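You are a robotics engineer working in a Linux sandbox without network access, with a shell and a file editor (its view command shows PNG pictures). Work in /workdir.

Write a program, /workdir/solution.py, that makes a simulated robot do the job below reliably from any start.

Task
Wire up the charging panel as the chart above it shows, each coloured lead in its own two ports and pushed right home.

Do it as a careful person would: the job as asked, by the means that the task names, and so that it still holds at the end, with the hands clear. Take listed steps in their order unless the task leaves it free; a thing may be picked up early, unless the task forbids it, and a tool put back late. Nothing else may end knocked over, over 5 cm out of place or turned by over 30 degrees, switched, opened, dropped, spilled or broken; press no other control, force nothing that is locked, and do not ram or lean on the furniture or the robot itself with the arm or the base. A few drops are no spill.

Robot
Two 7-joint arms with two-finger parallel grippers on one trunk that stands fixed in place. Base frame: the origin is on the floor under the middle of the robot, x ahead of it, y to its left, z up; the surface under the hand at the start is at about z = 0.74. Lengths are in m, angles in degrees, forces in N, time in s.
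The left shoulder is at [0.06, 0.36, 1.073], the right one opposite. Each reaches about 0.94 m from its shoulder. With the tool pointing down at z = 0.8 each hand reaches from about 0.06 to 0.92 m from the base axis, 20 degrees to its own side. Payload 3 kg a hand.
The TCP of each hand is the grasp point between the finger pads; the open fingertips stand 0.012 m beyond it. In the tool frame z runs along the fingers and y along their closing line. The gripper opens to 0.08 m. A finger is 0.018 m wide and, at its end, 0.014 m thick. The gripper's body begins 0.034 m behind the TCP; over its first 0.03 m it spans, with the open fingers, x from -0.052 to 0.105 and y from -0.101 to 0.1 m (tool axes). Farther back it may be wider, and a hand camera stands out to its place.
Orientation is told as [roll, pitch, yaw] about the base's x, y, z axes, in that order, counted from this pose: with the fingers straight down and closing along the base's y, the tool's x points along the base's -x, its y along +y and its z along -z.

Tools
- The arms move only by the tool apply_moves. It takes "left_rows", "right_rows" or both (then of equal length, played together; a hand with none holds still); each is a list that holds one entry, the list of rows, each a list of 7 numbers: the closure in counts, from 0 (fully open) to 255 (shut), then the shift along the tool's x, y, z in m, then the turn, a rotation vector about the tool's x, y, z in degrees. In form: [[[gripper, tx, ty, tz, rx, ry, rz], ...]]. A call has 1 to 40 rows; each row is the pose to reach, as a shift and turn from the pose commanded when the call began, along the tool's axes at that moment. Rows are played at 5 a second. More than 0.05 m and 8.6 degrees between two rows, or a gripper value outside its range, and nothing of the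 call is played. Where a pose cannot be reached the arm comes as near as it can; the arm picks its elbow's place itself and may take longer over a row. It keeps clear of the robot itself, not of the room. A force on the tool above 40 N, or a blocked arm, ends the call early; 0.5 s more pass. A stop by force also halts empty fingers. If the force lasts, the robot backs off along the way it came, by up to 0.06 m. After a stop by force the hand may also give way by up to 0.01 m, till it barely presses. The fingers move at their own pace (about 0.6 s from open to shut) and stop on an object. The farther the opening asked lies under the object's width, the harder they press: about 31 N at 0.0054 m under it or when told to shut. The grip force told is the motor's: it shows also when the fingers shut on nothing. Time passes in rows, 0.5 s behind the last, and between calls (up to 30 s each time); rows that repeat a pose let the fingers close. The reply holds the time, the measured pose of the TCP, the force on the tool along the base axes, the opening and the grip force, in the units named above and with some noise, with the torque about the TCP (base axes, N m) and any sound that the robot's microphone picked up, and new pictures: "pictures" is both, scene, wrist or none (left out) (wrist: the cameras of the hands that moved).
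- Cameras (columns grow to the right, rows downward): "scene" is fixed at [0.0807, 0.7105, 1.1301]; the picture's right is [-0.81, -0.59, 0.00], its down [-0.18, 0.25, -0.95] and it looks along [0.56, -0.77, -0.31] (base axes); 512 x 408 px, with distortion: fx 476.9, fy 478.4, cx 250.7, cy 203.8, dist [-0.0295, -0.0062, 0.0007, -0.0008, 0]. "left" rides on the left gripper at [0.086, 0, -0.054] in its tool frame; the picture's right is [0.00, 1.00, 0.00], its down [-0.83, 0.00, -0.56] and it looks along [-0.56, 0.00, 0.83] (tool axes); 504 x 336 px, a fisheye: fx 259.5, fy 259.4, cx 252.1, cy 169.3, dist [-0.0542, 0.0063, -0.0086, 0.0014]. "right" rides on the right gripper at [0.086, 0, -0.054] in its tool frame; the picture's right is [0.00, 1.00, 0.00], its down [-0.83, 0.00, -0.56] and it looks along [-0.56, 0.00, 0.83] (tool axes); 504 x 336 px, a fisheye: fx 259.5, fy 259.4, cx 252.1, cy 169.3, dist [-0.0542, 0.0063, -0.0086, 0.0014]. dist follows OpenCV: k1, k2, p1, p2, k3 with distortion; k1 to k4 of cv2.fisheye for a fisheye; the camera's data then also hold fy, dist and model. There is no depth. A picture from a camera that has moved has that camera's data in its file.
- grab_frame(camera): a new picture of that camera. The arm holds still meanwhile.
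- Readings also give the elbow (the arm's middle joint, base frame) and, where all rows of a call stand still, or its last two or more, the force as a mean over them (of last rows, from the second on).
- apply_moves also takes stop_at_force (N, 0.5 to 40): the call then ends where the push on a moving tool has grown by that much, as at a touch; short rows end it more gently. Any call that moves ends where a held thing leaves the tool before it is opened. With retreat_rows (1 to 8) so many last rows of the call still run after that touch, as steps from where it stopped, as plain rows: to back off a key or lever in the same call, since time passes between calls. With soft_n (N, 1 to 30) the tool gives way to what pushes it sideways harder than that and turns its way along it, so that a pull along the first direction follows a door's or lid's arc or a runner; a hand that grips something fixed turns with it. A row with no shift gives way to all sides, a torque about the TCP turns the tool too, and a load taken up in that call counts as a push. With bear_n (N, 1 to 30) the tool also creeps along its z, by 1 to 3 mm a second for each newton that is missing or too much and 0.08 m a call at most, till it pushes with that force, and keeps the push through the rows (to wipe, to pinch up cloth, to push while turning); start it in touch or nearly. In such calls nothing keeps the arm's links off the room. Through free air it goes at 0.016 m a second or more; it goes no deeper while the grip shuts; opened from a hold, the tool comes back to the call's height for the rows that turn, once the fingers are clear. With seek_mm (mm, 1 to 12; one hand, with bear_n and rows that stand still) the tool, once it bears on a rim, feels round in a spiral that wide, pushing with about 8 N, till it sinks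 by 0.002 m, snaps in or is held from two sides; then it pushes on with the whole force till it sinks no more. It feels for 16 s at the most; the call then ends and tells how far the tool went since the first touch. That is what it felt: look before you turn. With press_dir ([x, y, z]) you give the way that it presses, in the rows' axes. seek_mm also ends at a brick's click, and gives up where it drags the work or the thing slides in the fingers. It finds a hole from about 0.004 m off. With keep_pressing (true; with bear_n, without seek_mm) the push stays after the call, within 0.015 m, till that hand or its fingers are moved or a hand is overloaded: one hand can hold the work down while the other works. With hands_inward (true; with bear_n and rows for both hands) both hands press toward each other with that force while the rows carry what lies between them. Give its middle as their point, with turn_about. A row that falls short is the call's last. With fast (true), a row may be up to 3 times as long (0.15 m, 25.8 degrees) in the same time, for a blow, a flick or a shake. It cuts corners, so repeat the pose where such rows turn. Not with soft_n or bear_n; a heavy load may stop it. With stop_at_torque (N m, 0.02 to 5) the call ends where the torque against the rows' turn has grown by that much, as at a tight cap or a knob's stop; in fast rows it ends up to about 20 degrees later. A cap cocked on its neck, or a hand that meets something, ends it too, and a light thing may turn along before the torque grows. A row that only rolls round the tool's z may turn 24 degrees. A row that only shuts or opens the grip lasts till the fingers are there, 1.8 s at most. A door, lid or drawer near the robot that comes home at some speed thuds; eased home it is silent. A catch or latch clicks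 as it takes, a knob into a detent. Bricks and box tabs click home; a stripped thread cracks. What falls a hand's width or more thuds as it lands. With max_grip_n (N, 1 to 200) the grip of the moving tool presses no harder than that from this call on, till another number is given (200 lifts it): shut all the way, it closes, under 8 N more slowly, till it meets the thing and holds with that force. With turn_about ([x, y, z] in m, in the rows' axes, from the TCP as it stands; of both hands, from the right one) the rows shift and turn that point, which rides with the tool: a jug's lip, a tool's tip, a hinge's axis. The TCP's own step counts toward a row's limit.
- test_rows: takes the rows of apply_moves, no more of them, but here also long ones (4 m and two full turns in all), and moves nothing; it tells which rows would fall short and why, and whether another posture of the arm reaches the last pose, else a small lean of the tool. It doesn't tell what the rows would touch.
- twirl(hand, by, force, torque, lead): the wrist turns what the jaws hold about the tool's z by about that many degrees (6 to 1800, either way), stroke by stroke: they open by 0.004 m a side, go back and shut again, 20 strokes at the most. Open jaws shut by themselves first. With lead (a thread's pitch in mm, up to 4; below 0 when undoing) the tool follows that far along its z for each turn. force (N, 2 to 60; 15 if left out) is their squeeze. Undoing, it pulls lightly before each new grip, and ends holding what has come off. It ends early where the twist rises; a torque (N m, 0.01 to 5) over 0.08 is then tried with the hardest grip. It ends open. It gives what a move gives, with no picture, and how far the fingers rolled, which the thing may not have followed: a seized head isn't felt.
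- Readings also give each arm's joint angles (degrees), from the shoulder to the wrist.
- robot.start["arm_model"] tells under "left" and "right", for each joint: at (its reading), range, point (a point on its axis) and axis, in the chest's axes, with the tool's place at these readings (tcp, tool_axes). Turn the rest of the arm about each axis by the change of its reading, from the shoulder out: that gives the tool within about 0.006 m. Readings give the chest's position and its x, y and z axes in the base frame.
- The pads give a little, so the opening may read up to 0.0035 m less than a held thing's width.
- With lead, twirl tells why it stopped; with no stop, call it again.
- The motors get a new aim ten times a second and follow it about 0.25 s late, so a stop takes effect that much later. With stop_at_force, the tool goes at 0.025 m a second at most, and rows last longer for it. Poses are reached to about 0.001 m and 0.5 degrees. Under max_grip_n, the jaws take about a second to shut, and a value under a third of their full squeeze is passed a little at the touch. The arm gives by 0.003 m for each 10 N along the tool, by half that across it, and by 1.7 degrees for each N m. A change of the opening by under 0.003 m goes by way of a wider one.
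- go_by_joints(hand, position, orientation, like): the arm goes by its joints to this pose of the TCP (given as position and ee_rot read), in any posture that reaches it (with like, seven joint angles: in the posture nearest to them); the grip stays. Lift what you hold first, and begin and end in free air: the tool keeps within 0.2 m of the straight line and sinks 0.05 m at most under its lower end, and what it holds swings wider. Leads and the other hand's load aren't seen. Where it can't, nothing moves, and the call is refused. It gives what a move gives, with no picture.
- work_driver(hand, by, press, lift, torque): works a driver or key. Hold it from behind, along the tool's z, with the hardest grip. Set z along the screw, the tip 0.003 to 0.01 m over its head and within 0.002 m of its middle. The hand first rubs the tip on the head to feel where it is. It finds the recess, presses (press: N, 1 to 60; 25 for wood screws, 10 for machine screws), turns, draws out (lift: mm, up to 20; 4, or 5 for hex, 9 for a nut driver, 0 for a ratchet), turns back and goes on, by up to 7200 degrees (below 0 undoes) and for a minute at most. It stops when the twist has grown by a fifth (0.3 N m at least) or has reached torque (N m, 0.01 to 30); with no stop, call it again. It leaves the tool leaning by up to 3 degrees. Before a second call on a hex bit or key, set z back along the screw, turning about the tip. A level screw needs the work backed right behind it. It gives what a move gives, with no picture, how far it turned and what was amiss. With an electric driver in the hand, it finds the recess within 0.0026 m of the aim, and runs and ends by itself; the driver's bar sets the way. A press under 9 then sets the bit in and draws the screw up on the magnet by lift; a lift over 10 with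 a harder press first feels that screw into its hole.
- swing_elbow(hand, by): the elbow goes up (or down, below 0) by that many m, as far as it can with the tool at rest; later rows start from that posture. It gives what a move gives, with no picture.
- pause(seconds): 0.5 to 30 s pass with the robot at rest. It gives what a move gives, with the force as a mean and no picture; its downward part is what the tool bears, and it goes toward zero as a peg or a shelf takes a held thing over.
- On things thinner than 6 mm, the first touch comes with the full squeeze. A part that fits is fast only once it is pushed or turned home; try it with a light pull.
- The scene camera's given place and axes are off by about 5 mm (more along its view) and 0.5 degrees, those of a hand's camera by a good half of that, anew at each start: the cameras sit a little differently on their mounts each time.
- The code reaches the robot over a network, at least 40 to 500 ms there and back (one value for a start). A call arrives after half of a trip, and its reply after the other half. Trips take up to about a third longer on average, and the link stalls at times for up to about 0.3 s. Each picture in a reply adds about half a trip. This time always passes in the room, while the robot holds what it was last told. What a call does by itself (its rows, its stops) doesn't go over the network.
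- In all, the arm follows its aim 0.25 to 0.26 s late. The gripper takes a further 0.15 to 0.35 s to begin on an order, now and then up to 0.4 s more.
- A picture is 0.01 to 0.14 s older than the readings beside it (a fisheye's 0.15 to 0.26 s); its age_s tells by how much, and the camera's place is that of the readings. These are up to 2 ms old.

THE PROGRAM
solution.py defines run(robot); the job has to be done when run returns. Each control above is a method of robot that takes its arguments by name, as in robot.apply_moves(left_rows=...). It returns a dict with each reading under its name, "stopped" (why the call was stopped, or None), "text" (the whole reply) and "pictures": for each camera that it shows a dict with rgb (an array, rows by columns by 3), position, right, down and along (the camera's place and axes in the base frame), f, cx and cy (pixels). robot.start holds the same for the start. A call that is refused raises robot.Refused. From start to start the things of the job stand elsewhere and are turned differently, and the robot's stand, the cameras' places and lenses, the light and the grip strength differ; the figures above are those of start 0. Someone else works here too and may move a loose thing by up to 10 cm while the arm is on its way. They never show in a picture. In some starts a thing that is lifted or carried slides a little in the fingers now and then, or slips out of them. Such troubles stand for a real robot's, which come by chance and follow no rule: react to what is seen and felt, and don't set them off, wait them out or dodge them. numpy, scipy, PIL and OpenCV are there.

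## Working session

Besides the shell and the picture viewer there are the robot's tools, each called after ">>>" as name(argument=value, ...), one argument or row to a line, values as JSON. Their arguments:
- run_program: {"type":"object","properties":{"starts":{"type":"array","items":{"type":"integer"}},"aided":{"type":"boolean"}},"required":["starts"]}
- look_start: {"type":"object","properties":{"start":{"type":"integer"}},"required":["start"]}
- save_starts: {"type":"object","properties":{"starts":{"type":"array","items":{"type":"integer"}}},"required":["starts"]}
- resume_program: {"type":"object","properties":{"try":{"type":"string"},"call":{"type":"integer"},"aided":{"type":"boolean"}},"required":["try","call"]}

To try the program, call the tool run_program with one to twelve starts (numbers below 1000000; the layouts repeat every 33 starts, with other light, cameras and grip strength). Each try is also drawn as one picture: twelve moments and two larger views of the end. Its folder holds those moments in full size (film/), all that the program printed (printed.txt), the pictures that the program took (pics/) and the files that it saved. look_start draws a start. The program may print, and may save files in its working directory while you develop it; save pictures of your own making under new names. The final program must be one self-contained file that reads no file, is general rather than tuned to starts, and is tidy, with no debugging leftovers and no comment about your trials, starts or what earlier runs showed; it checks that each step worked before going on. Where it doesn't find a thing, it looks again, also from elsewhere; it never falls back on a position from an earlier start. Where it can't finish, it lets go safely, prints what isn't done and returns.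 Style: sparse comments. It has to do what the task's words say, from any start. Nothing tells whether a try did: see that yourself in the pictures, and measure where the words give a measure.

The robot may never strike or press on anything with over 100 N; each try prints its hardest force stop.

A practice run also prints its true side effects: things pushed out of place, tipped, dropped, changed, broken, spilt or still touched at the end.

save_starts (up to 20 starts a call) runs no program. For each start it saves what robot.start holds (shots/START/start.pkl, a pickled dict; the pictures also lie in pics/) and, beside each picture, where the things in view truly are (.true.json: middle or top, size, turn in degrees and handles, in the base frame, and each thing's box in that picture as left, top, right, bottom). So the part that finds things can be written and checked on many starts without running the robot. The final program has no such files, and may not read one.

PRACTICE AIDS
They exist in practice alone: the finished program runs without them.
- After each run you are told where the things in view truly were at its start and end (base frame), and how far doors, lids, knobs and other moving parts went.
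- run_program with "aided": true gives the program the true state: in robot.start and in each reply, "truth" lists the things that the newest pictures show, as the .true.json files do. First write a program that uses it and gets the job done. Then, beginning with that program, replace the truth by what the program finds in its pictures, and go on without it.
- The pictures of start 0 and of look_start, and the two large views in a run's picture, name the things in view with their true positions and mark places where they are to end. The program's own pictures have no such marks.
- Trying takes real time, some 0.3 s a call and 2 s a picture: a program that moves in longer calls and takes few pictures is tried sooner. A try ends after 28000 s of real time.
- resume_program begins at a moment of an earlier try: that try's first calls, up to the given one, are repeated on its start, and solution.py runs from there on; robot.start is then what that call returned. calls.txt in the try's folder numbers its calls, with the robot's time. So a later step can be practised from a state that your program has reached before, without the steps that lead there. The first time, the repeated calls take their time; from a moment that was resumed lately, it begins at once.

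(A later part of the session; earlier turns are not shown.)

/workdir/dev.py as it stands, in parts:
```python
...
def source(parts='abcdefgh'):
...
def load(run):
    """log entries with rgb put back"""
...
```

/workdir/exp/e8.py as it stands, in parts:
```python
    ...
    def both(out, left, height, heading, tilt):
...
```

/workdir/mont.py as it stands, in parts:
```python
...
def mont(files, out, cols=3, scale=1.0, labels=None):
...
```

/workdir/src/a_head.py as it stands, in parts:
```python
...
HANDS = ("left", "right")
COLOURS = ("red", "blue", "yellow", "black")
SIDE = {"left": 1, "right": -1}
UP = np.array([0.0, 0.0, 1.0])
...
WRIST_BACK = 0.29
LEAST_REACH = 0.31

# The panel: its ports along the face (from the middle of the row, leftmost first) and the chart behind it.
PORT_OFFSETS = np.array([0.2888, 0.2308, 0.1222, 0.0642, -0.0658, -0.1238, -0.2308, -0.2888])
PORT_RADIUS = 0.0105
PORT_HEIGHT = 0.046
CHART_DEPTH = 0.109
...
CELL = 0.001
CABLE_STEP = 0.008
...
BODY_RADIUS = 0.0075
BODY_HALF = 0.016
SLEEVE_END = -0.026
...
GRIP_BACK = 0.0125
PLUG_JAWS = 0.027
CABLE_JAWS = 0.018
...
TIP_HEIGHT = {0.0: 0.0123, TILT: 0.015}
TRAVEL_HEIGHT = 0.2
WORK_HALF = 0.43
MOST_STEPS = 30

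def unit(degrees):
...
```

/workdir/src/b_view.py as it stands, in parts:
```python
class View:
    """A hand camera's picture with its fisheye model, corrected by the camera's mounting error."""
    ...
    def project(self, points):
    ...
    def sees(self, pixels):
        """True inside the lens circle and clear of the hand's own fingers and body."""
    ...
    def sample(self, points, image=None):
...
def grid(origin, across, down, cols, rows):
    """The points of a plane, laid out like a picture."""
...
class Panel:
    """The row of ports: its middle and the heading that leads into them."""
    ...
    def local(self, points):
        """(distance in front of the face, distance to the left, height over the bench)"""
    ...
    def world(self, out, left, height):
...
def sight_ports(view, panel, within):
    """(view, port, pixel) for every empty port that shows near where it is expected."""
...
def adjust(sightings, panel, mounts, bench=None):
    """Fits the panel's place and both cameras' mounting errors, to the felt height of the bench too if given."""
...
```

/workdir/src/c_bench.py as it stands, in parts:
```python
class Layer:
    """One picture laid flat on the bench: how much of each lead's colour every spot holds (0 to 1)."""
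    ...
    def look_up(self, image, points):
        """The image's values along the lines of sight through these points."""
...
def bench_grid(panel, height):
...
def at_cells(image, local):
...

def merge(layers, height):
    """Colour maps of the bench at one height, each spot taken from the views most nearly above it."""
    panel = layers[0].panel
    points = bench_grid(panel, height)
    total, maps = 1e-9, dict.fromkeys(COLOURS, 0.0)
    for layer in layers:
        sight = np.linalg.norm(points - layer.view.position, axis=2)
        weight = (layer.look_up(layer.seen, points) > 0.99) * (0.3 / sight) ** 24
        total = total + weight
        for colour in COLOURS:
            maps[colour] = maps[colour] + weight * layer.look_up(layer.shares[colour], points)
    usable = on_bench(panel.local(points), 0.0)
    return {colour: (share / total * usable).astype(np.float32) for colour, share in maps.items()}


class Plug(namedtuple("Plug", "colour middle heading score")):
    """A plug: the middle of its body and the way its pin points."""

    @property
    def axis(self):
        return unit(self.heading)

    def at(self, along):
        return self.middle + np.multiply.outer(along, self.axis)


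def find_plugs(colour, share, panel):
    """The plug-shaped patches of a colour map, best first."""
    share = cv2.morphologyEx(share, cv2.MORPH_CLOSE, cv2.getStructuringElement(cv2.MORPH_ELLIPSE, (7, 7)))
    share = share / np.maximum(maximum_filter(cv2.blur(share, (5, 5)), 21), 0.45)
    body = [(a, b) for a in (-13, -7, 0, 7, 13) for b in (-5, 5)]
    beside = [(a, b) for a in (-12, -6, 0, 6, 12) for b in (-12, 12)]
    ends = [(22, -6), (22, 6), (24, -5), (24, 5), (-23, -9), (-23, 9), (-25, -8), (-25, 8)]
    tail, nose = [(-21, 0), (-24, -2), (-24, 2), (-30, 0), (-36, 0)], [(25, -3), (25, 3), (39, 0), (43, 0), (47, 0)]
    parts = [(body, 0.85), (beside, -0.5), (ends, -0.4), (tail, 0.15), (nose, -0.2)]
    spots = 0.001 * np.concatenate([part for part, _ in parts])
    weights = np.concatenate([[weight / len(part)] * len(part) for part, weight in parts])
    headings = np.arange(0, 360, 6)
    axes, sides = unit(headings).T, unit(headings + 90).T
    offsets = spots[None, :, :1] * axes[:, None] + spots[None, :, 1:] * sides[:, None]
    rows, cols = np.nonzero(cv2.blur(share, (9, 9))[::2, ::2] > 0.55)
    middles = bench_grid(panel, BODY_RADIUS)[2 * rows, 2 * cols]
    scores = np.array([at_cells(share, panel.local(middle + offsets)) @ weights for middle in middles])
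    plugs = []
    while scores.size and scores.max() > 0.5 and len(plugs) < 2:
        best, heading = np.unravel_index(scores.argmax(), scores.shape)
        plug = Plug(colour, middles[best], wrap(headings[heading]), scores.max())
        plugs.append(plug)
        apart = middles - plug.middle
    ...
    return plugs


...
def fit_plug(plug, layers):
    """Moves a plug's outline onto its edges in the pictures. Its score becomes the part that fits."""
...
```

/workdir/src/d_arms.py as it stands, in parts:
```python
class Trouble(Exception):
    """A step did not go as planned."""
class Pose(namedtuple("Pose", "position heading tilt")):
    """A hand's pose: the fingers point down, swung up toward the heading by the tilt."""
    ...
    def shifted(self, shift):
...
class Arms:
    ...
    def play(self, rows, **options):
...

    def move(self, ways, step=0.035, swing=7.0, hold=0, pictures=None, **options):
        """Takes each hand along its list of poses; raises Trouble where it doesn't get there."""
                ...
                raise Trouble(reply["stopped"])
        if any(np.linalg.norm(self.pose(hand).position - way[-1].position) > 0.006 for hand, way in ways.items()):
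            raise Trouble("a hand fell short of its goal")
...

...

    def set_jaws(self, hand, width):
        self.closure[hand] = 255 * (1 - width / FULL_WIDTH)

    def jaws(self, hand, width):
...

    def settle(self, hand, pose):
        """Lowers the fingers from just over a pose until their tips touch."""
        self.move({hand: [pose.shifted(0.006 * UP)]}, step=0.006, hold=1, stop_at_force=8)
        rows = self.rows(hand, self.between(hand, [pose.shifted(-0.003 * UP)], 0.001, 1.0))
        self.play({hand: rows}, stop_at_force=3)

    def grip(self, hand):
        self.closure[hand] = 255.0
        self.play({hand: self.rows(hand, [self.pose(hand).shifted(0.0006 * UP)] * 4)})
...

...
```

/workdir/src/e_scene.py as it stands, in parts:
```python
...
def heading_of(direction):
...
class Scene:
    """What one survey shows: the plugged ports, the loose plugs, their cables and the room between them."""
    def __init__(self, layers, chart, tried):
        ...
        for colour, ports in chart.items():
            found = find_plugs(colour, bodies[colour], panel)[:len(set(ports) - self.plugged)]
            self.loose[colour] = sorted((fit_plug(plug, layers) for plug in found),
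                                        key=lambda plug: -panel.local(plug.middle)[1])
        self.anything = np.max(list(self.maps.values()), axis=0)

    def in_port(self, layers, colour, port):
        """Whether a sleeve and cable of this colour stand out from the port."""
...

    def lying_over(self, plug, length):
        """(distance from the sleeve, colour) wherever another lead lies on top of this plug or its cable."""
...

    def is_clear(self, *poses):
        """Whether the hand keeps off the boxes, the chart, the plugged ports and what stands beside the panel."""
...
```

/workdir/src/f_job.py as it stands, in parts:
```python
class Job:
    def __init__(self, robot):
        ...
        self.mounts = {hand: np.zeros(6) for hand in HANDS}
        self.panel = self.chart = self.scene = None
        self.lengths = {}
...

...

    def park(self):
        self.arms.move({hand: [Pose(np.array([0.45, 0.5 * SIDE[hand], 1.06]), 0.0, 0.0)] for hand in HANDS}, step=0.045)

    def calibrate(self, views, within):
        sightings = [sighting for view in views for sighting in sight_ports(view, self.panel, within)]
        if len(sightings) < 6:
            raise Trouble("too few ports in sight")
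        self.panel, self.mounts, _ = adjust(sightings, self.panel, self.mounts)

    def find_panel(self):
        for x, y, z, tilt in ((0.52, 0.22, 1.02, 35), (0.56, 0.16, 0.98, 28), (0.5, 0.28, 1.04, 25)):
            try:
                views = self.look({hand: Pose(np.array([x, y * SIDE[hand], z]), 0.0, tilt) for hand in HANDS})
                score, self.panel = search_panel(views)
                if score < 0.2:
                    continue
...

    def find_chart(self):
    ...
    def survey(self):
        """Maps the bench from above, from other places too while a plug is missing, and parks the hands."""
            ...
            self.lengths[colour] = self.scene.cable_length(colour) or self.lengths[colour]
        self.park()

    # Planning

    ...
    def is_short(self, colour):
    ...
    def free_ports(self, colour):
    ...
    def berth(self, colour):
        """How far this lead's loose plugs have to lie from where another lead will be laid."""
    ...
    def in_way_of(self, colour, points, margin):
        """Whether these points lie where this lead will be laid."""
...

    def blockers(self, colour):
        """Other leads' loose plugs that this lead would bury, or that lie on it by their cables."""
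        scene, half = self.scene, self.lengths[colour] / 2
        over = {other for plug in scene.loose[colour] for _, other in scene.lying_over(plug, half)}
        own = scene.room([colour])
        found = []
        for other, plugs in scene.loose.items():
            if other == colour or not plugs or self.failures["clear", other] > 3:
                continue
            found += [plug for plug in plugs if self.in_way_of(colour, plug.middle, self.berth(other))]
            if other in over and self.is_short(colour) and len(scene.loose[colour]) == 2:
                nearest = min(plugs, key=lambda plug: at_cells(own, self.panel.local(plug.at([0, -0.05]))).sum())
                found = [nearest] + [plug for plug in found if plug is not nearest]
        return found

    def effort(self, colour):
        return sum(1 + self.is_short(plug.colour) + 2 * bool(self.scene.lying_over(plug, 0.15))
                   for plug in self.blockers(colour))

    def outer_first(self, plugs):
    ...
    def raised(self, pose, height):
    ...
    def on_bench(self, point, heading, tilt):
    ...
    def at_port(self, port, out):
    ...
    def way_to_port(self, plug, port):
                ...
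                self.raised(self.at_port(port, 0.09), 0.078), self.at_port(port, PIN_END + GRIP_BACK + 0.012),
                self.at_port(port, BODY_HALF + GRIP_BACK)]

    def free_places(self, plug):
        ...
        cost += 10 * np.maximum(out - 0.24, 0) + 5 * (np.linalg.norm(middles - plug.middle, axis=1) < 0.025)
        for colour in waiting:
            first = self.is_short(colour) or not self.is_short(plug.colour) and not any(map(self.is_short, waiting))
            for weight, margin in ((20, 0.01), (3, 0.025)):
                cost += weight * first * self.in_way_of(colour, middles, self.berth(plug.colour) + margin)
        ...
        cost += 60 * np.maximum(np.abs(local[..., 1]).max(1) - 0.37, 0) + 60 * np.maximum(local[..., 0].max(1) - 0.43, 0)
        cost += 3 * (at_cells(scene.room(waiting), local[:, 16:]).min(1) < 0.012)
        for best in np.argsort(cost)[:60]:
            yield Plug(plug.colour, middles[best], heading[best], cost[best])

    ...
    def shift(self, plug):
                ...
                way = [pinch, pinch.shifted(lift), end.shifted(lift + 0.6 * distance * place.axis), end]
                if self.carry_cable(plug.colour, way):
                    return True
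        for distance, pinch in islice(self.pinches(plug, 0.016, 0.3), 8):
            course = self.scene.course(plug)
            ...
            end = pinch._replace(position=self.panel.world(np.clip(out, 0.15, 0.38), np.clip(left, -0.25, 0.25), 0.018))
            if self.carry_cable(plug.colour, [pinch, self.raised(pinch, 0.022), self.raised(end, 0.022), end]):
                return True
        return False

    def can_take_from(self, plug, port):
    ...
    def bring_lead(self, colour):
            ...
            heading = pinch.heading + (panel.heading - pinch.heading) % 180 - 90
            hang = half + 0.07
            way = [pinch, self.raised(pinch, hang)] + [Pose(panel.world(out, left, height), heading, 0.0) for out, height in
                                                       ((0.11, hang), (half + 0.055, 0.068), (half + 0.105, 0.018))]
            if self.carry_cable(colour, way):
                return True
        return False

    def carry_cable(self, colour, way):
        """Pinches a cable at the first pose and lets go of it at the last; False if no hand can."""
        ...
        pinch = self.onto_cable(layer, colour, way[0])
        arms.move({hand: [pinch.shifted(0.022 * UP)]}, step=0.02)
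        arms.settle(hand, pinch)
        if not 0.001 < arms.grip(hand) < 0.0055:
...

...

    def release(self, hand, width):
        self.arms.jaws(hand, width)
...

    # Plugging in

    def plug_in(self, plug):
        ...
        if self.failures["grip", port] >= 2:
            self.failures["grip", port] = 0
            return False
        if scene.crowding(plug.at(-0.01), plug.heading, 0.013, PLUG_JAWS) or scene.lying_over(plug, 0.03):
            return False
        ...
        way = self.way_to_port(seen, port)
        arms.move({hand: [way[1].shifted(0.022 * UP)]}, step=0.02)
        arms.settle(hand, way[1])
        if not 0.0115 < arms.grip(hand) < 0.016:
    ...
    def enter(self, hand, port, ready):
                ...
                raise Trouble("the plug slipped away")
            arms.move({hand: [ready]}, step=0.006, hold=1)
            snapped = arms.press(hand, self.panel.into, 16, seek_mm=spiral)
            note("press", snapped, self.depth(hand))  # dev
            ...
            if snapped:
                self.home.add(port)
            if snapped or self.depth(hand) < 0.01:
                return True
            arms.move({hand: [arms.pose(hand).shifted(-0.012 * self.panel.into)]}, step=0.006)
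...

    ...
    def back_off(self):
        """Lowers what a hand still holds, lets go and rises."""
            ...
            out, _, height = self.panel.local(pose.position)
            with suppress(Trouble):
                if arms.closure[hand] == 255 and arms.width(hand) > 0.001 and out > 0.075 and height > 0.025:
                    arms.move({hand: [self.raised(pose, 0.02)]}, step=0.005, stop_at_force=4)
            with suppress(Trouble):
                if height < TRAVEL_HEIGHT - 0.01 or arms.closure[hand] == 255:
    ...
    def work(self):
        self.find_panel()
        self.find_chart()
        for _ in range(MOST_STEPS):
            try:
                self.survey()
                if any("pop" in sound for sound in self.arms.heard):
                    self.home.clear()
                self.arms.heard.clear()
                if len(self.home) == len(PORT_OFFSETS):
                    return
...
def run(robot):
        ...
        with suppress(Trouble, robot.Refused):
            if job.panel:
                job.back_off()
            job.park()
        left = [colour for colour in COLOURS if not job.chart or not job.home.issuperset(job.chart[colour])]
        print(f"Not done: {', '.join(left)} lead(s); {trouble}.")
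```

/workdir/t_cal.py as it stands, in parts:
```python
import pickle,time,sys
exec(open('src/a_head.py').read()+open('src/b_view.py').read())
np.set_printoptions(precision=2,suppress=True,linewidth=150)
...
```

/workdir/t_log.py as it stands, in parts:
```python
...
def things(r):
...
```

```bash
cd /workdir && python3 - <<'EOF'
def sub(f,a,b):
    s=open(f).read(); assert s.count(a)==1,(f,a,s.count(a)); open(f,'w').write(s.replace(a,b))
s=open('src/c_bench.py').read()
a=s.index('def merge('); b=s.index('class Plug(')
s=s[:a]+'''def merge(layers, height):
    """Colour maps of the bench at one height, each spot taken from the nearest view that shows it."""
    panel = layers[0].panel
    points = bench_grid(panel, height)
    seen = np.array([layer.look_up(layer.seen, points) > 0.99 for layer in layers])
    sights = np.array([np.linalg.norm(points - layer.view.position, axis=2) for layer in layers])
    nearest, usable = np.where(seen, sights, np.inf).argmin(0), seen.any(0) & on_bench(panel.local(points), 0.0)
    return {colour: usable * np.choose(nearest, [layer.look_up(layer.shares[colour], points) for layer in layers])
            for colour in COLOURS}


'''+s[b:]
open('src/c_bench.py','w').write(s)
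sub('src/f_job.py','self.panel, self.mounts, _ = adjust','self.panel, self.mounts = adjust')
EOF
cat > t_cross.py <<'EOF'
from dev import *
def note(*a): pass
exec(source('abcde'))
CH={'red':(1,2),'blue':(5,6),'yellow':(0,4),'black':(3,7)}
def scenes(r,ks=None):
    L=load(r); k=[i for i,e in enumerate(L) if e[0]=='note' and e[1][0]=='cal'][-1]; P=Panel(*L[k][1][1]); M=L[k][1][2]
    if abs(P.bench-0.74)>0.001:
        V=[View(p,c,M[c]) for x in L[1:k] if x[0]!='note' for c,p in x[2]['pictures'].items()]
        P,M=adjust([s for v in V for s in sight_ports(v,P,0.004)],P,M,0.74)
    for n,i in enumerate([i for i,e in enumerate(L) if e[0]=='note' and e[1][0]=='survey']):
        if ks is not None and n not in ks: continue
        V=[View(p,c,M[c]) for x in L[i+1:i+3] if x[0]!='note' for c,p in x[2]['pictures'].items()]
        if len(V)==4:
            Ls=[Layer(v,P) for v in V]; s=Scene(Ls,CH,L[i][1][1]); s.layers=Ls; yield n,s
def crop(s,p,half=0.025,px=0.00035):
    P=s.panel; v=min((l.view for l in s.layers if l.view.sees(l.view.project(p))),key=lambda v:np.linalg.norm(v.position-p)); o,l,_=P.local(p); n=int(2*half/px)
    return v.sample(grid(P.world(o-half,l+half,0.003),-px*P.left,-px*P.into,n,n)).astype(np.uint8)[...,::-1].copy()
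if __name__=='__main__':
    out=[]
    for r,ks in [('010_start9',(0,4,7,10,11,13,17)),('010_start2',(0,1,2,8,10)),('010_start6',(0,1,2,9)),('010_start7',(0,)),('010_start8',(0,8)),('010_start11',(0,1)),('010_start12',(0,))]:
        for n,s in scenes(r,ks):
            del s.layers[0].view.given
            out.append((r,n,s))
    for r,n,s in out:
        for l in s.layers: l.shares=None; l.seen=None; l.view.rgb=l.view.rgb.astype(np.uint8)
        s.maps={c:m.astype(np.float32) for c,m in s.maps.items()}
    pickle.dump([(r,n,dict(s.__dict__,panel=[*s.panel.middle,s.panel.heading],loose={c:[tuple(p) for p in ps] for c,ps in s.loose.items()},layers=[l.view.__dict__ for l in s.layers])) for r,n,s in out],open('v/scenes.pkl','wb'))
EOF
time python3 t_cross.py
cat > t_cross2.py <<'EOF'
from t_cross import *
class Lay: pass
def saved():
    for r,n,d in pickle.load(open('v/scenes.pkl','rb')):
        s=Scene.__new__(Scene); s.__dict__=d; s.panel=Panel(*d['panel']); s.loose={c:[Plug(*p) for p in ps] for c,ps in d['loose'].items()}
        Ls=[]
        for vd in d['layers']:
            l=Lay(); l.view=View.__new__(View); l.view.__dict__=vd; Ls.append(l)
        s.layers=Ls; yield r,n,s
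def crossings(s,plug,length):
    course=s.course(plug); along=np.arange(0,min(len(course)-1,length/CABLE_STEP),0.125)
    pts=np.array([np.interp(along,np.arange(len(course)),c) for c in course.T]).T
    if len(pts)<10: return
    hd=heading_of(np.gradient(pts,axis=0).T); ang=np.arange(12,169,6); reach=0.001*np.arange(-16,17)
    dirs=np.moveaxis(unit(hd[:,None]+ang),0,-1)
    lines=s.panel.local(pts[:,None,None]+reach[:,None]*dirs[:,:,None])
    own=at_cells(maximum_filter(s.maps[plug.colour],2),s.panel.local(pts))
    for c in COLOURS:
        if c==plug.colour: continue
        o=at_cells(s.maps[c],lines); sc=np.minimum(o[...,:9].mean(-1),o[...,-9:].mean(-1)); b=sc.max(1)
        for i in np.flatnonzero((b>0.3)&(b==maximum_filter(b,31))):
            a=sc[i].argmax(); w=int(2+2.5/np.sin(np.radians(ang[a])))
            om=at_cells(maximum_filter(s.maps[c],2),lines[i,a])
            yield pts[i],c,ang[a],b[i],own[max(i-w,0):i+w+1].min()/np.median(own),om[16-w:17+w].min()/np.r_[om[:9],om[-9:]].mean()
if __name__=='__main__':
    ims=[];lab=[]
    for r,n,s in saved():
        for c,ps in s.loose.items():
            for p in ps:
                for q,o,a,b,d1,d2 in crossings(s,p,(0.145 if c in('red','blue') else 0.24)*(3-len(ps))):
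                    ims.append(crop(s,q)); lab.append(f'{c[:3]}{d1:.1f} {o[:3]}{d2:.1f} s{b:.1f}')
    print(len(ims)); mont(ims,'v/m.png',10,1.1,lab)
EOF
python3 t_cross2.py
```

```text
85
real	1m7.400s
user	1m2.413s
sys	0m5.265s
```

View /workdir/v/m.png

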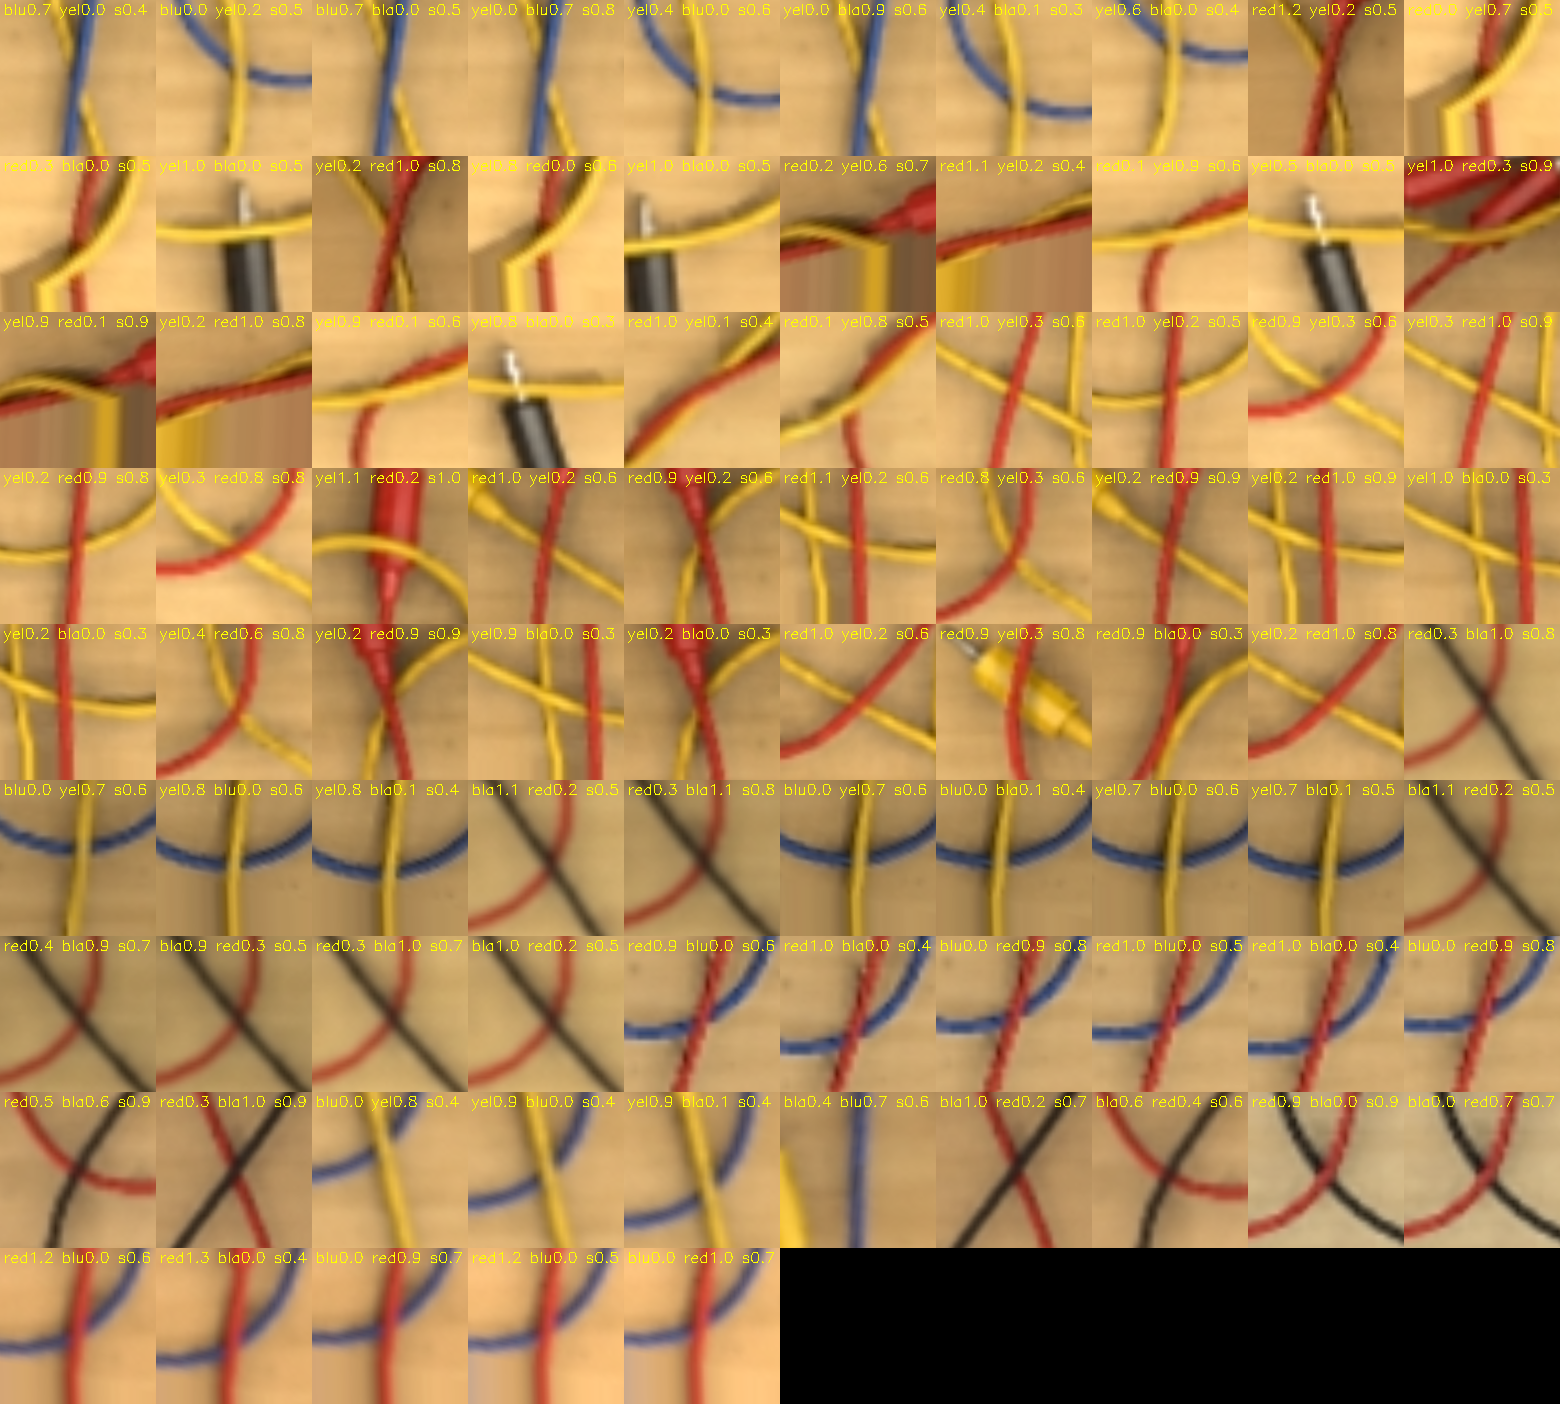

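```bash
cd /workdir && python3 - <<'EOF'
def sub(f,a,b):
    s=open(f).read(); assert s.count(a)==1,(f,a,s.count(a)); open(f,'w').write(s.replace(a,b))
def between(f,a,b,new):
    s=open(f).read(); i=s.index(a); j=s.index(b,i); open(f,'w').write(s[:i]+new+s[j:])
E,F,D,A='src/e_scene.py','src/f_job.py','src/d_arms.py','src/a_head.py'
between(E,'    def lying_over(','    def is_clear(','''    def crossings(self, plug):
        """(distance from the sleeve, colour) wherever another lead crosses on top of this plug or its cable."""
        course = np.vstack([plug.at(SLEEVE_END + CABLE_STEP * np.arange(7, 0, -1)), self.course(plug)])
        steps = np.arange(0, len(course) - 1, CELL / CABLE_STEP)
        points = np.array([np.interp(steps, np.arange(len(course)), values) for values in course.T]).T
        angles = np.arange(18, 163, 6)
        ways = np.moveaxis(unit(heading_of(np.gradient(points, axis=0).T)[:, None] + angles), 0, -1)
        lines = self.panel.local(points[:, None, None] + CELL * np.arange(-16, 17)[:, None] * ways[:, :, None])
        colours = [colour for colour in COLOURS if colour != plug.colour]
        shares = np.array([at_cells(self.maps[colour], lines) for colour in colours])
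        # Shadows and the fringe of a blue cable look blackish, so black has to show more strongly.
        scores = np.minimum(shares[..., :9].mean(-1), shares[..., -9:].mean(-1))
        scores -= 0.3 * (np.array(colours) == "black")[:, None, None]
        best = scores.max((0, 2))
        own = at_cells(maximum_filter(self.maps[plug.colour], 2), self.panel.local(points))
        found = []
        for index in np.flatnonzero((best > 0.3) & (best == maximum_filter(best, 21))):
            which, angle = np.unravel_index(scores[:, index].argmax(), scores[:, index].shape)
            other = at_cells(maximum_filter(self.maps[colours[which]], 2), lines[index, angle])
            distance, half = CABLE_STEP * (steps[index] - 7), int(2 + 2.5 / np.sin(np.radians(angles[angle])))
            # The lower lead is the one whose colour is interrupted more.
            kept = own[max(index - half, 0):index + half + 1].min() / np.median(own) if distance > -0.008 else 0.6
            if other[16 - half:17 + half].min() > kept * np.r_[other[:9], other[-9:]].mean():
                found.append((distance, colours[which]))
        return found

    def lying_over(self, plug, length):
        return [(distance, colour) for distance, colour in self.covers[id(plug)] if distance < length]

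''')
sub(E,'''        self.anything = np.max(list(self.maps.values()), axis=0)
''','''        self.anything = np.max(list(self.maps.values()), axis=0)
        self.covers = {id(plug): self.crossings(plug) for plugs in self.loose.values() for plug in plugs}
''')
sub(E,'/ np.median(own) if','/ max(np.median(own), 0.3) if')

sub(A,'''LEAST_REACH = 0.31
''','''LEAST_REACH = 0.31

# Where the left hand waits, and its joints there; the right one mirrors both.
PARK = np.array([0.54, 0.68, 1.0])
PARK_JOINTS = np.array([-33.0, 10.0, 0.0, 117.0, 0.0, 53.0, -33.0])
''')
sub(A,'MOST_STEPS = 30','MOST_STEPS = 40')
sub(D,'hold=0, pictures=None, **options):','hold=0, within=0.025, pictures=None, **options):')
sub(D,'way[-1].position) > 0.006 for','way[-1].position) > within for')
sub(D,'''    def set_jaws(''','''    def park(self):
        """Takes both hands aside, and sets an arm right that has wandered into an odd posture."""
        places = {hand: PARK * [1, SIDE[hand], 1] for hand in HANDS}
        with suppress(Trouble):
            self.move({hand: [Pose(places[hand], 0.0, 0.0)] for hand in HANDS}, step=0.045)
        for hand in HANDS:
            joints = PARK_JOINTS * SIDE[hand] ** np.arange(1, 8)
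            astray = np.linalg.norm(self.pose(hand).position - places[hand]) > 0.05
            if astray or np.abs(self.state[hand + "_joint angles"] - joints).max() > 70:
                note("unfold", hand, np.round(self.state[hand + "_joint angles"]))  # dev
                with suppress(self.robot.Refused):
                    self.state.update(self.robot.go_by_joints(
                        hand=hand, position=places[hand].tolist(), orientation=[0, 0, 0], like=joints.tolist()))

    def set_jaws(''')
between(D,'    def settle(','    def grip(','''    def settle(self, hand, pose):
        """Lowers the fingers from a little over a pose until their tips touch."""
        self.move({hand: [pose.shifted(0.022 * UP)]}, step=0.02, hold=1)
        self.move({hand: [pose.shifted(0.007 * UP)]}, step=0.006, hold=1, within=0.004, stop_at_force=8)
        rows = self.rows(hand, self.between(hand, [pose.shifted(-0.003 * UP)], 0.001, 1.0))
        self.play({hand: rows}, stop_at_force=3)

''')

between(F,'    def park(self):','    def calibrate(','')
between(F,'    def calibrate(','    def find_panel(','''    def calibrate(self, views, within):
        self.sightings = [sighting for view in views for sighting in sight_ports(view, self.panel, within)]
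        if len(self.sightings) < 6:
            raise Trouble("too few ports in sight")
        self.panel, self.mounts = adjust(self.sightings, self.panel, self.mounts)

''')
sub(F,'self.panel = self.chart = self.scene = None','self.panel = self.sightings = self.chart = self.scene = None')
sub(F,'''        self.park()

    # Planning''','''        self.arms.park()

    def feel_bench(self):
        """Touches the bench where nothing lies, as the pictures leave its height a few millimetres open."""
        arms, room = self.arms, self.scene.room(COLOURS)
        spots = np.array([[out, left, 0] for out in np.arange(0.1, 0.27, 0.02) for left in np.arange(-0.26, 0.27, 0.02)])
        pose = self.on_bench(self.panel.world(*spots[at_cells(room, spots).argmax()]), self.panel.heading, 0.0)
        hand = HANDS[int(pose.position[1] < 0)]
        arms.set_jaws(hand, CABLE_JAWS)
        arms.move({hand: [self.raised(pose, TRAVEL_HEIGHT), self.raised(pose, 0.06)]})
        arms.settle(hand, pose)
        bench = arms.pose(hand).position[2] - TIP_HEIGHT[0.0]
        self.panel, self.mounts = adjust(self.sightings, self.panel, self.mounts, bench)
        note("cal", [*self.panel.middle, self.panel.heading], self.mounts)  # dev
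        self.release(hand, CABLE_JAWS)

    # Planning''')
sub(F,'''            job.park()
''','''            job.arms.park()
''')
sub(F,'''        self.find_chart()
        for _''','''        self.find_chart()
        try:
            self.survey()
            self.feel_bench()
        except Trouble as trouble:
            note("trouble", str(trouble))  # dev
            self.back_off()
        for _''')
sub(F,'''        arms.move({hand: [pinch.shifted(0.022 * UP)]}, step=0.02)
''','')
sub(F,'''        arms.move({hand: [way[1].shifted(0.022 * UP)]}, step=0.02)
''','')
sub(F,'''                self.at_port(port, BODY_HALF + GRIP_BACK)]
''','''                self.at_port(port, GRIP_BACK), self.raised(self.at_port(port, BODY_HALF + GRIP_BACK), TRAVEL_HEIGHT)]
''')
sub(F,'''            arms.move({hand: [ready]}, step=0.006, hold=1)
''','''            arms.move({hand: [ready]}, step=0.006, hold=1, within=0.004)
''')
# planner
between(F,'    def blockers(','    def effort(','''    def blockers(self, colour):
        """Other leads' loose plugs that this lead would bury, or that lie on it by their cables."""
        scene, half = self.scene, self.lengths[colour] / 2
        over = {other for plug in scene.loose[colour] for _, other in scene.lying_over(plug, half + 0.01)}
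        own = scene.room([colour])
        found = []
        for other, plugs in scene.loose.items():
            if other == colour or not plugs or self.failures["clear", other] > 2:
                continue
            found += [plug for plug in plugs if self.in_way_of(colour, plug.middle, self.berth(other))]
            if other in over and self.is_short(colour) and len(scene.loose[colour]) == 2:
                nearest = min(plugs, key=lambda plug: at_cells(own, self.panel.local(plug.at([0, -0.05]))).sum())
                if all(top != colour for _, top in scene.lying_over(nearest, 0.2)):
                    found = [nearest] + [plug for plug in found if plug is not nearest]
        return found

''')
sub(F,'''        return sum(1 + self.is_short(plug.colour) + 2 * bool(self.scene.lying_over(plug, 0.15))
                   for plug in self.blockers(colour))
''','''        scene, half = self.scene, self.lengths[colour] / 2
        return (sum(1 + self.is_short(plug.colour) + 2 * bool(scene.lying_over(plug, 0.15)) for plug in self.blockers(colour))
                + 0.5 * sum(bool(scene.lying_over(plug, half + 0.01)) for plug in scene.loose[colour]))
''')
sub(F,'''        self.failures["grip", port] = 0
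        self.release(hand, PLUG_JAWS)
''','''        self.failures.clear()
        self.release(hand, PLUG_JAWS)
''')
sub(F,'''        cost += 3 * (at_cells(scene.room(waiting), local[:, 16:]).min(1) < 0.012)
''','''        for colour in waiting:
            cost += (12 if self.is_short(colour) else 3) * (at_cells(scene.room([colour]), local[:, 8:]).min(1) < 0.012)
''')
sub(F,'''                if self.carry_cable(plug.colour, way):
                    return True
        for distance, pinch in islice''','''                if self.has_slack(plug, distance, way) and self.carry_cable(plug.colour, way):
                    return True
        for distance, pinch in islice''')
sub(F,'''            if self.carry_cable(plug.colour, [pinch, self.raised(pinch, 0.022), self.raised(end, 0.022), end]):
                return True
        return False
''','''            way = [pinch, self.raised(pinch, 0.022), self.raised(end, 0.022), end]
            if self.has_slack(plug, distance, way) and self.carry_cable(plug.colour, way):
                return True
        return False

    def has_slack(self, plug, distance, way):
        """Whether a cable, pinched so far from this plug, can go this way without tugging at a port."""
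        anchor, _, length = self.anchor(plug)
        farthest = max(np.linalg.norm(pose.position - anchor) for pose in way[1:])
        return len(self.free_ports(plug.colour)) == 2 or farthest < length - distance - 0.02
''')
between(F,'            hang = half + 0.07','            if self.carry_cable(colour, way)','''            hang = half + 0.07
            profile = (0.12, hang + 0.07), (0.11, hang), (half + 0.055, 0.068), (half + 0.105, 0.018)
            way = [pinch, self.raised(pinch, hang + 0.07)]
            way += [Pose(panel.world(out, left, height), heading, 0.0) for out, height in profile]
''')
between(F,'    def release(','    # Plugging in','''    def release(self, hand, width, back=0.0):
        self.arms.jaws(hand, width)
        self.arms.move({hand: [self.arms.pose(hand).shifted(0.03 * UP - back * self.panel.into)]}, step=0.012)
        self.arms.move({hand: [self.raised(self.arms.pose(hand), TRAVEL_HEIGHT)]})

''')
sub(F,'''        self.failures.clear()
        self.release(hand, PLUG_JAWS)
''','''        self.failures.clear()
        self.release(hand, PLUG_JAWS, 0.008)
''')
sub(F,'''            self.home.add(port)
        self.release(hand, PLUG_JAWS)
''','''            self.home.add(port)
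        self.release(hand, PLUG_JAWS, 0.008)
''')
sub(F,'''            with suppress(Trouble):
                if height < TRAVEL_HEIGHT - 0.01 or arms.closure[hand] == 255:
                    self.release(hand, PLUG_JAWS)
''','''            for _ in range(6):
                with suppress(Trouble):
                    if self.panel.local(arms.pose(hand).position)[2] < TRAVEL_HEIGHT - 0.03 or arms.closure[hand] == 255:
                        self.release(hand, PLUG_JAWS, 0.008)
        arms.park()
''')
sub(F,'''            if job.panel:
                job.back_off()
            job.arms.park()
''','''            job.back_off() if job.panel else job.arms.park()
''')
EOF
cat > /tmp/t4.py <<'EOF'
import sys; sys.path.insert(0,'/workdir')
from t_cross2 import *
for r,n,s in saved():
    s.covers={id(p):s.crossings(p) for ps in s.loose.values() for p in ps}
    print(r[4:],n,'; '.join(f"{c}{np.round(s.panel.local(p.middle)[:2],2)}<"+','.join(f'{o}{1e3*d:.0f}' for d,o in s.lying_over(p,0.155 if c in('red','blue') else 0.25)) for c,ps in s.loose.items() for p in ps if s.lying_over(p,0.155 if c in('red','blue') else 0.25)))
    if 'start7' in r or 'start6' in r and n==0: print([(p.colour,np.round(s.panel.local(p.middle)[:2],2),round(p.score,2),len(s.course(p))) for p in s.loose['black']])
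EOF
python3 /tmp/t4.py
```

```text
start9 0 blue[0.08 0.09]<yellow132; yellow[0.07 0.13]<blue74
start9 4 red[ 0.12 -0.03]<yellow88; yellow[0.07 0.09]<red110; black[0.26 0.05]<yellow-43
start9 7 red[ 0.21 -0.11]<yellow10,yellow101; yellow[ 0.2 -0.2]<red143
start9 10 red[ 0.22 -0.06]<yellow100
start9 11 red[0.11 0.09]<yellow-16; yellow[0.13 0.26]<red71,red150; yellow[0.27 0.07]<red27
start9 13 yellow[0.13 0.26]<red17,red110; yellow[0.27 0.08]<red55,red152
start9 17 yellow[0.13 0.26]<red-30,red64
start2 0 red[ 0.1  -0.11]<black109; blue[0.06 0.1 ]<yellow152; blue[0.07 0.02]<yellow141
start2 1 red[ 0.1  -0.11]<black107; blue[0.06 0.1 ]<yellow151; blue[0.07 0.02]<yellow138
start2 2 red[ 0.1  -0.11]<black107
start2 8 red[ 0.1  -0.11]<black108
start2 10 
start6 0 blue[0.1  0.03]<red121
[('black', array([ 0.14, -0.08]), np.float64(0.96), 68), ('black', array([ 0.2 , -0.22]), np.float64(1.0), 68)]
start6 1 blue[0.1  0.03]<red121
start6 2 
start6 9 
start7 0 red[ 0.1  -0.04]<black110; red[ 0.07 -0.12]<black58; blue[0.06 0.  ]<yellow123
[('black', array([0.16, 0.  ]), np.float64(0.38), 16), ('black', array([ 0.1 , -0.19]), np.float64(1.0), 68)]
start8 0 black[ 0.06 -0.09]<red185
start8 8 
start11 0 blue[0.08 0.03]<red118
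start11 1 blue[0.08 0.03]<red118
start12 0 
```

```bash
cd /workdir && cat > /tmp/t5.py <<'EOF'
import sys; sys.path.insert(0,'/workdir')
from t_cross import *
for n,s in scenes('010_start7',(0,)):
    B=merge(s.layers,BODY_RADIUS)
    print([(np.round(s.panel.local(p.middle)[:2],3),round(p.score,2),p.heading) for p in find_plugs('black',B['black'],s.panel)])
    G=bench_grid(s.panel,BODY_RADIUS)
    rgb=np.choose(np.where([l.look_up(l.seen,G)>0.99 for l in s.layers],[np.linalg.norm(G-l.view.position,axis=2) for l in s.layers],9).argmin(0)[...,None],[l.view.sample(G) for l in s.layers])
    g=lambda m: cv2.cvtColor((255*m).astype(np.uint8),cv2.COLOR_GRAY2BGR)
    cv2.imwrite('v/m.png',np.vstack([rgb[:330,300:,::-1].astype(np.uint8),g(B['black'])[:330,300:]]))
EOF
python3 /tmp/t5.py
```

```text
[(array([ 0.098, -0.186]), np.float64(0.95), np.float64(-36.0)), (array([0.154, 0.002]), np.float64(0.88), np.float64(-180.0))]
```

View /workdir/v/m.png

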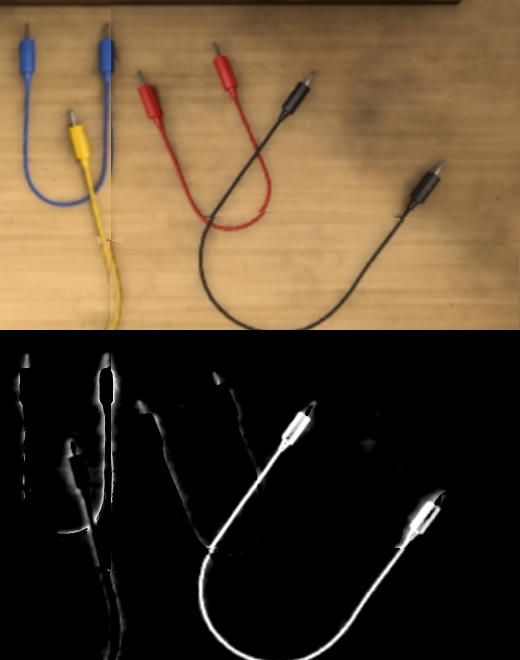

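```bash
cd /workdir && python3 - <<'EOF'
def sub(f,a,b):
    s=open(f).read(); assert s.count(a)==1,(f,a,s.count(a)); open(f,'w').write(s.replace(a,b))
sub('src/c_bench.py','and len(plugs) < 2:','and len(plugs) < 5:')
sub('src/e_scene.py','''            found = find_plugs(colour, bodies[colour], panel)[:len(set(ports) - self.plugged)]
            self.loose[colour] = sorted((fit_plug(plug, layers) for plug in found),
                                        key=lambda plug: -panel.local(plug.middle)[1])
''','''            found = [fit_plug(plug, layers) for plug in find_plugs(colour, bodies[colour], panel)]
            found = sorted((plug for plug in found if plug.score > 0.45), key=lambda plug: -plug.score)
            self.loose[colour] = sorted(found[:len(set(ports) - self.plugged)],
                                        key=lambda plug: -panel.local(plug.middle)[1])
''')
EOF
cat > t_scores.py <<'EOF'
from t_cross import *
from t_log import things
from multiprocessing import Pool
def one(r):
    out=[]; L=pickle.load(open(glob.glob('runs/'+r)[0]+'/log.pkl','rb')); S=[i for i,e in enumerate(L) if e[0]=='note' and e[1][0]=='survey']
    for n,s in scenes(r,range(0,24,2) if 'start9' in r else (0,2,5,8)):
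        T=[t for x in L[S[n]+1:S[n]+3] for t in things(x[2])]; B=merge(s.layers,BODY_RADIUS)
        for c in COLOURS:
            for p in find_plugs(c,B[c],s.panel):
                q=fit_plug(p,s.layers); d=min([np.linalg.norm(t['centre']-q.at(0.009)) for t in T if t['name']==c+' banana plug']+[9])
                out.append((r,n,c,p.score,q.score,d))
        if len(s.plugged)+sum(map(len,s.loose.values()))!=8: print(r,n,'missing',s.plugged,{c:len(p) for c,p in s.loose.items()})
    return out
if __name__=='__main__':
    O=sum(Pool(2).map(one,sys.argv[1:]),[])
    good=np.array([o[3:] for o in O if o[5]<0.008]); print(len(good),np.percentile(good,[0,2,10,50,90,100],axis=0))
    for o in O:
        if o[5]>=0.008 or o[4]<0.7: print(o[0],o[1],o[2],np.round(o[3:],3))
EOF
time python3 t_scores.py 010_start0 010_start2 010_start4 010_start6 010_start7 010_start8 010_start9 010_start11 010_start12
```

```text
252 [[0.637 0.75  0.   ]
 [0.755 0.889 0.   ]
 [0.81  0.917 0.001]
 [0.912 1.    0.002]
 [0.967 1.    0.003]
 [0.986 1.    0.005]]
010_start0 0 blue [0.752 0.    0.48 ]
010_start0 0 blue [0.694 0.583 0.334]
010_start0 0 blue [0.559 0.    0.335]
010_start0 2 red [0.658 0.625 0.147]
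010_start0 2 red [0.538 0.    0.77 ]
010_start0 2 blue [0.77 0.   0.67]
010_start0 2 blue [0.689 0.333 0.616]
010_start0 2 blue [0.551 0.292 0.581]
010_start0 5 red [0.56  0.625 0.153]
010_start0 5 blue [0.771 0.    0.697]
010_start0 5 blue [0.679 0.292 0.567]
010_start0 5 blue [0.547 0.292 0.574]
010_start0 8 blue [0.757 0.    0.697]
010_start0 8 blue [0.685 0.333 0.629]
010_start0 8 blue [0.561 0.292 0.576]
010_start2 0 blue [0.78  0.    0.508]
010_start2 0 blue [0.632 0.667 0.419]
010_start2 0 blue [0.54  0.292 0.351]
010_start2 2 blue [0.746 0.    0.634]
010_start2 2 blue [0.612 0.625 0.576]
010_start2 2 blue [0.531 0.292 0.543]
010_start2 5 blue [0.754 0.    0.608]
010_start2 5 blue [0.624 0.667 0.575]
010_start2 5 blue [0.538 0.583 0.611]
010_start2 8 blue [0.77  0.    0.698]
010_start2 8 blue [0.637 0.792 0.628]
010_start2 8 blue [0.543 0.292 0.576]
010_start2 8 blue [0.519 0.    0.534]
010_start4 0 blue [0.745 0.    0.515]
010_start4 0 blue [0.635 0.625 0.425]
010_start4 0 blue [0.514 0.583 0.484]
010_start4 2 blue [0.759 0.    0.516]
010_start4 2 blue [0.633 0.625 0.425]
010_start4 2 blue [0.506 0.583 0.52 ]
010_start4 5 blue [0.847 0.    0.513]
010_start4 5 blue [0.738 0.458 0.424]
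010_start4 5 blue [0.568 0.292 0.354]
010_start4 8 blue [0.838 0.    0.702]
010_start4 8 blue [0.744 0.583 0.629]
010_start4 8 blue [0.601 0.292 0.574]
010_start6 0 blue [0.761 0.    0.491]
010_start6 0 blue [0.649 0.625 0.401]
010_start6 0 blue [0.567 0.583 0.497]
010_start6 0 yellow [0.607 0.    0.418]
010_start6 0 black [0.697 0.708 0.134]
010_start6 0 black [0.513 0.292 0.41 ]
010_start6 2 blue [0.756 0.    0.491]
010_start6 2 blue [0.691 0.708 0.4  ]
010_start6 2 blue [0.575 0.583 0.429]
010_start6 2 yellow [0.558 0.    0.892]
010_start6 5 blue [0.756 0.    0.489]
010_start6 5 blue [0.672 0.833 0.4  ]
010_start6 5 blue [0.589 0.75  0.413]
010_start6 5 yellow [0.592 0.521 0.214]
010_start6 8 blue [0.771 0.    0.706]
010_start6 8 blue [0.659 0.708 0.63 ]
010_start6 8 blue [0.563 0.583 0.713]
010_start6 8 yellow [0.58  0.    0.624]
010_start6 8 black [0.509 0.292 0.407]
010_start7 0 blue [0.73  0.    0.523]
010_start7 0 blue [0.617 0.292 0.359]
010_start7 0 blue [0.518 0.604 0.136]
010_start7 0 yellow [0.618 0.    0.836]
010_start7 0 yellow [0.59  0.    0.912]
010_start7 0 black [0.882 0.375 0.208]
010_start7 0 black [0.779 0.333 0.195]
010_start8 0 red [0.598 0.583 1.258]
010_start8 0 blue [0.774 0.    0.469]
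010_start8 0 blue [0.686 0.667 0.382]
010_start8 0 blue [0.559 0.583 0.354]
010_start8 2 blue [0.822 0.    0.466]
010_start8 2 blue [0.741 0.542 0.382]
010_start8 2 blue [0.587 0.292 0.323]
010_start8 5 blue [0.806 0.    0.463]
010_start8 5 blue [0.722 0.417 0.383]
010_start8 5 blue [0.571 0.292 0.33 ]
010_start8 5 black [0.511 0.    0.241]
010_start8 8 blue [0.797 0.    0.697]
010_start8 8 blue [0.709 0.375 0.629]
010_start8 8 blue [0.587 0.292 0.572]
010_start8 8 black [0.521 0.    0.171]
010_start9 0 red [0.565 0.667 0.156]
010_start9 0 red [0.515 0.104 0.157]
010_start9 0 blue [0.65  0.    0.509]
010_start9 0 blue [0.595 0.625 0.416]
010_start9 2 red [0.643 0.    1.137]
010_start9 2 red [0.585 0.646 0.159]
010_start9 2 red [0.529 0.    0.834]
010_start9 2 blue [0.647 0.    0.509]
010_start9 2 blue [0.586 0.625 0.417]
010_start9 4 red [0.538 0.688 0.158]
010_start9 4 blue [0.648 0.    0.685]
010_start9 4 blue [0.599 0.625 0.624]
010_start9 4 yellow [0.509 0.    0.167]
010_start9 6 red [0.593 0.583 1.191]
010_start9 6 red [0.531 0.625 0.159]
010_start9 6 blue [0.657 0.    0.705]
010_start9 6 blue [0.612 0.667 0.629]
010_start9 6 yellow [0.566 0.    0.183]
010_start9 6 yellow [0.525 0.594 0.182]
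010_start9 6 black [0.519 0.    1.023]
010_start9 8 blue [0.649 0.    0.705]
010_start9 8 blue [0.633 0.625 0.629]
010_start9 10 blue [0.651 0.    0.705]
010_start9 10 blue [0.63  0.667 0.629]
010_start9 12 blue [0.649 0.    0.705]
010_start9 12 blue [0.613 0.625 0.629]
010_start9 14 blue [0.641 0.625 0.629]
010_start9 14 blue [0.631 0.    0.705]
010_start9 16 blue [0.737 0.625 0.628]
010_start9 16 blue [0.698 0.    0.705]
010_start9 16 blue [0.506 0.625 0.697]
010_start9 18 blue [0.733 0.    0.704]
010_start9 18 blue [0.718 0.458 0.629]
010_start9 18 blue [0.501 0.833 0.702]
010_start9 18 black [0.566 0.365 0.194]
010_start9 20 red [0.525 0.354 0.065]
010_start9 20 blue [0.726 0.    0.705]
010_start9 20 blue [0.725 0.583 0.629]
010_start9 20 blue [0.511 0.542 0.803]
010_start9 22 red [0.505 0.375 0.068]
010_start9 22 blue [0.638 0.    0.703]
010_start9 22 blue [0.635 0.667 0.629]
010_start11 0 red [0.569 0.625 0.152]
010_start11 0 blue [0.79 0.   0.51]
010_start11 0 blue [0.686 0.417 0.419]
010_start11 0 blue [0.563 0.583 0.583]
010_start11 2 blue [0.781 0.    0.511]
010_start11 2 blue [0.69  0.417 0.418]
010_start11 2 blue [0.554 0.292 0.35 ]
010_start11 5 blue [0.761 0.    0.511]
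010_start11 5 blue [0.673 0.375 0.418]
010_start11 5 blue [0.557 0.292 0.351]
010_start11 8 blue [0.777 0.    0.654]
010_start11 8 blue [0.703 0.375 0.597]
010_start11 8 blue [0.561 0.292 0.557]
010_start12 0 blue [0.783 0.    0.498]
010_start12 0 blue [0.672 0.5   0.372]
010_start12 0 blue [0.555 0.583 0.426]
010_start12 2 blue [0.791 0.    0.5  ]
010_start12 2 blue [0.719 0.417 0.414]
010_start12 2 blue [0.571 0.292 0.343]
010_start12 5 blue [0.797 0.    0.498]
010_start12 5 blue [0.727 0.417 0.414]
010_start12 5 blue [0.577 0.292 0.347]
010_start12 8 blue [0.788 0.    0.661]
010_start12 8 blue [0.705 0.375 0.603]
010_start12 8 blue [0.545 0.583 0.553]
real	2m24.737s
user	3m35.358s
sys	0m6.928s
```

```bash
cd /workdir && cat > /tmp/t5.py <<'EOF'
import sys; sys.path.insert(0,'/workdir')
from t_cross import *
for n,s in scenes('010_start6',(5,)):
    B=merge(s.layers,BODY_RADIUS)
    for c in COLOURS: print(c,[(np.round(s.panel.local(p.middle)[:2],3).tolist(),round(float(p.score),2),float(p.heading)) for p in find_plugs(c,B[c],s.panel)])
    G=bench_grid(s.panel,BODY_RADIUS)
    rgb=np.choose(np.where([l.look_up(l.seen,G)>0.99 for l in s.layers],[np.linalg.norm(G-l.view.position,axis=2) for l in s.layers],9).argmin(0)[...,None],[l.view.sample(G) for l in s.layers])
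    g=lambda m: cv2.cvtColor((255*m).astype(np.uint8),cv2.COLOR_GRAY2BGR)
    cv2.imwrite('v/m.png',cv2.resize(np.hstack([rgb[...,::-1].astype(np.uint8),g(B['blue'])]),None,fx=0.7,fy=0.7))
EOF
python3 /tmp/t5.py
```

```text
red []
blue [([0.104, 0.032], 0.97, -12.0), ([0.086, 0.11], 0.94, -12.0), ([0.458, 0.404], 0.76, -180.0), ([0.358, 0.4], 0.67, -6.0), ([0.406, 0.402], 0.59, 168.0)]
yellow [([0.11, 0.302], 0.88, 30.0), ([0.06, 0.336], 0.85, -18.0), ([0.204, 0.386], 0.59, 0.0)]
black [([0.136, -0.072], 0.93, 18.0)]
```

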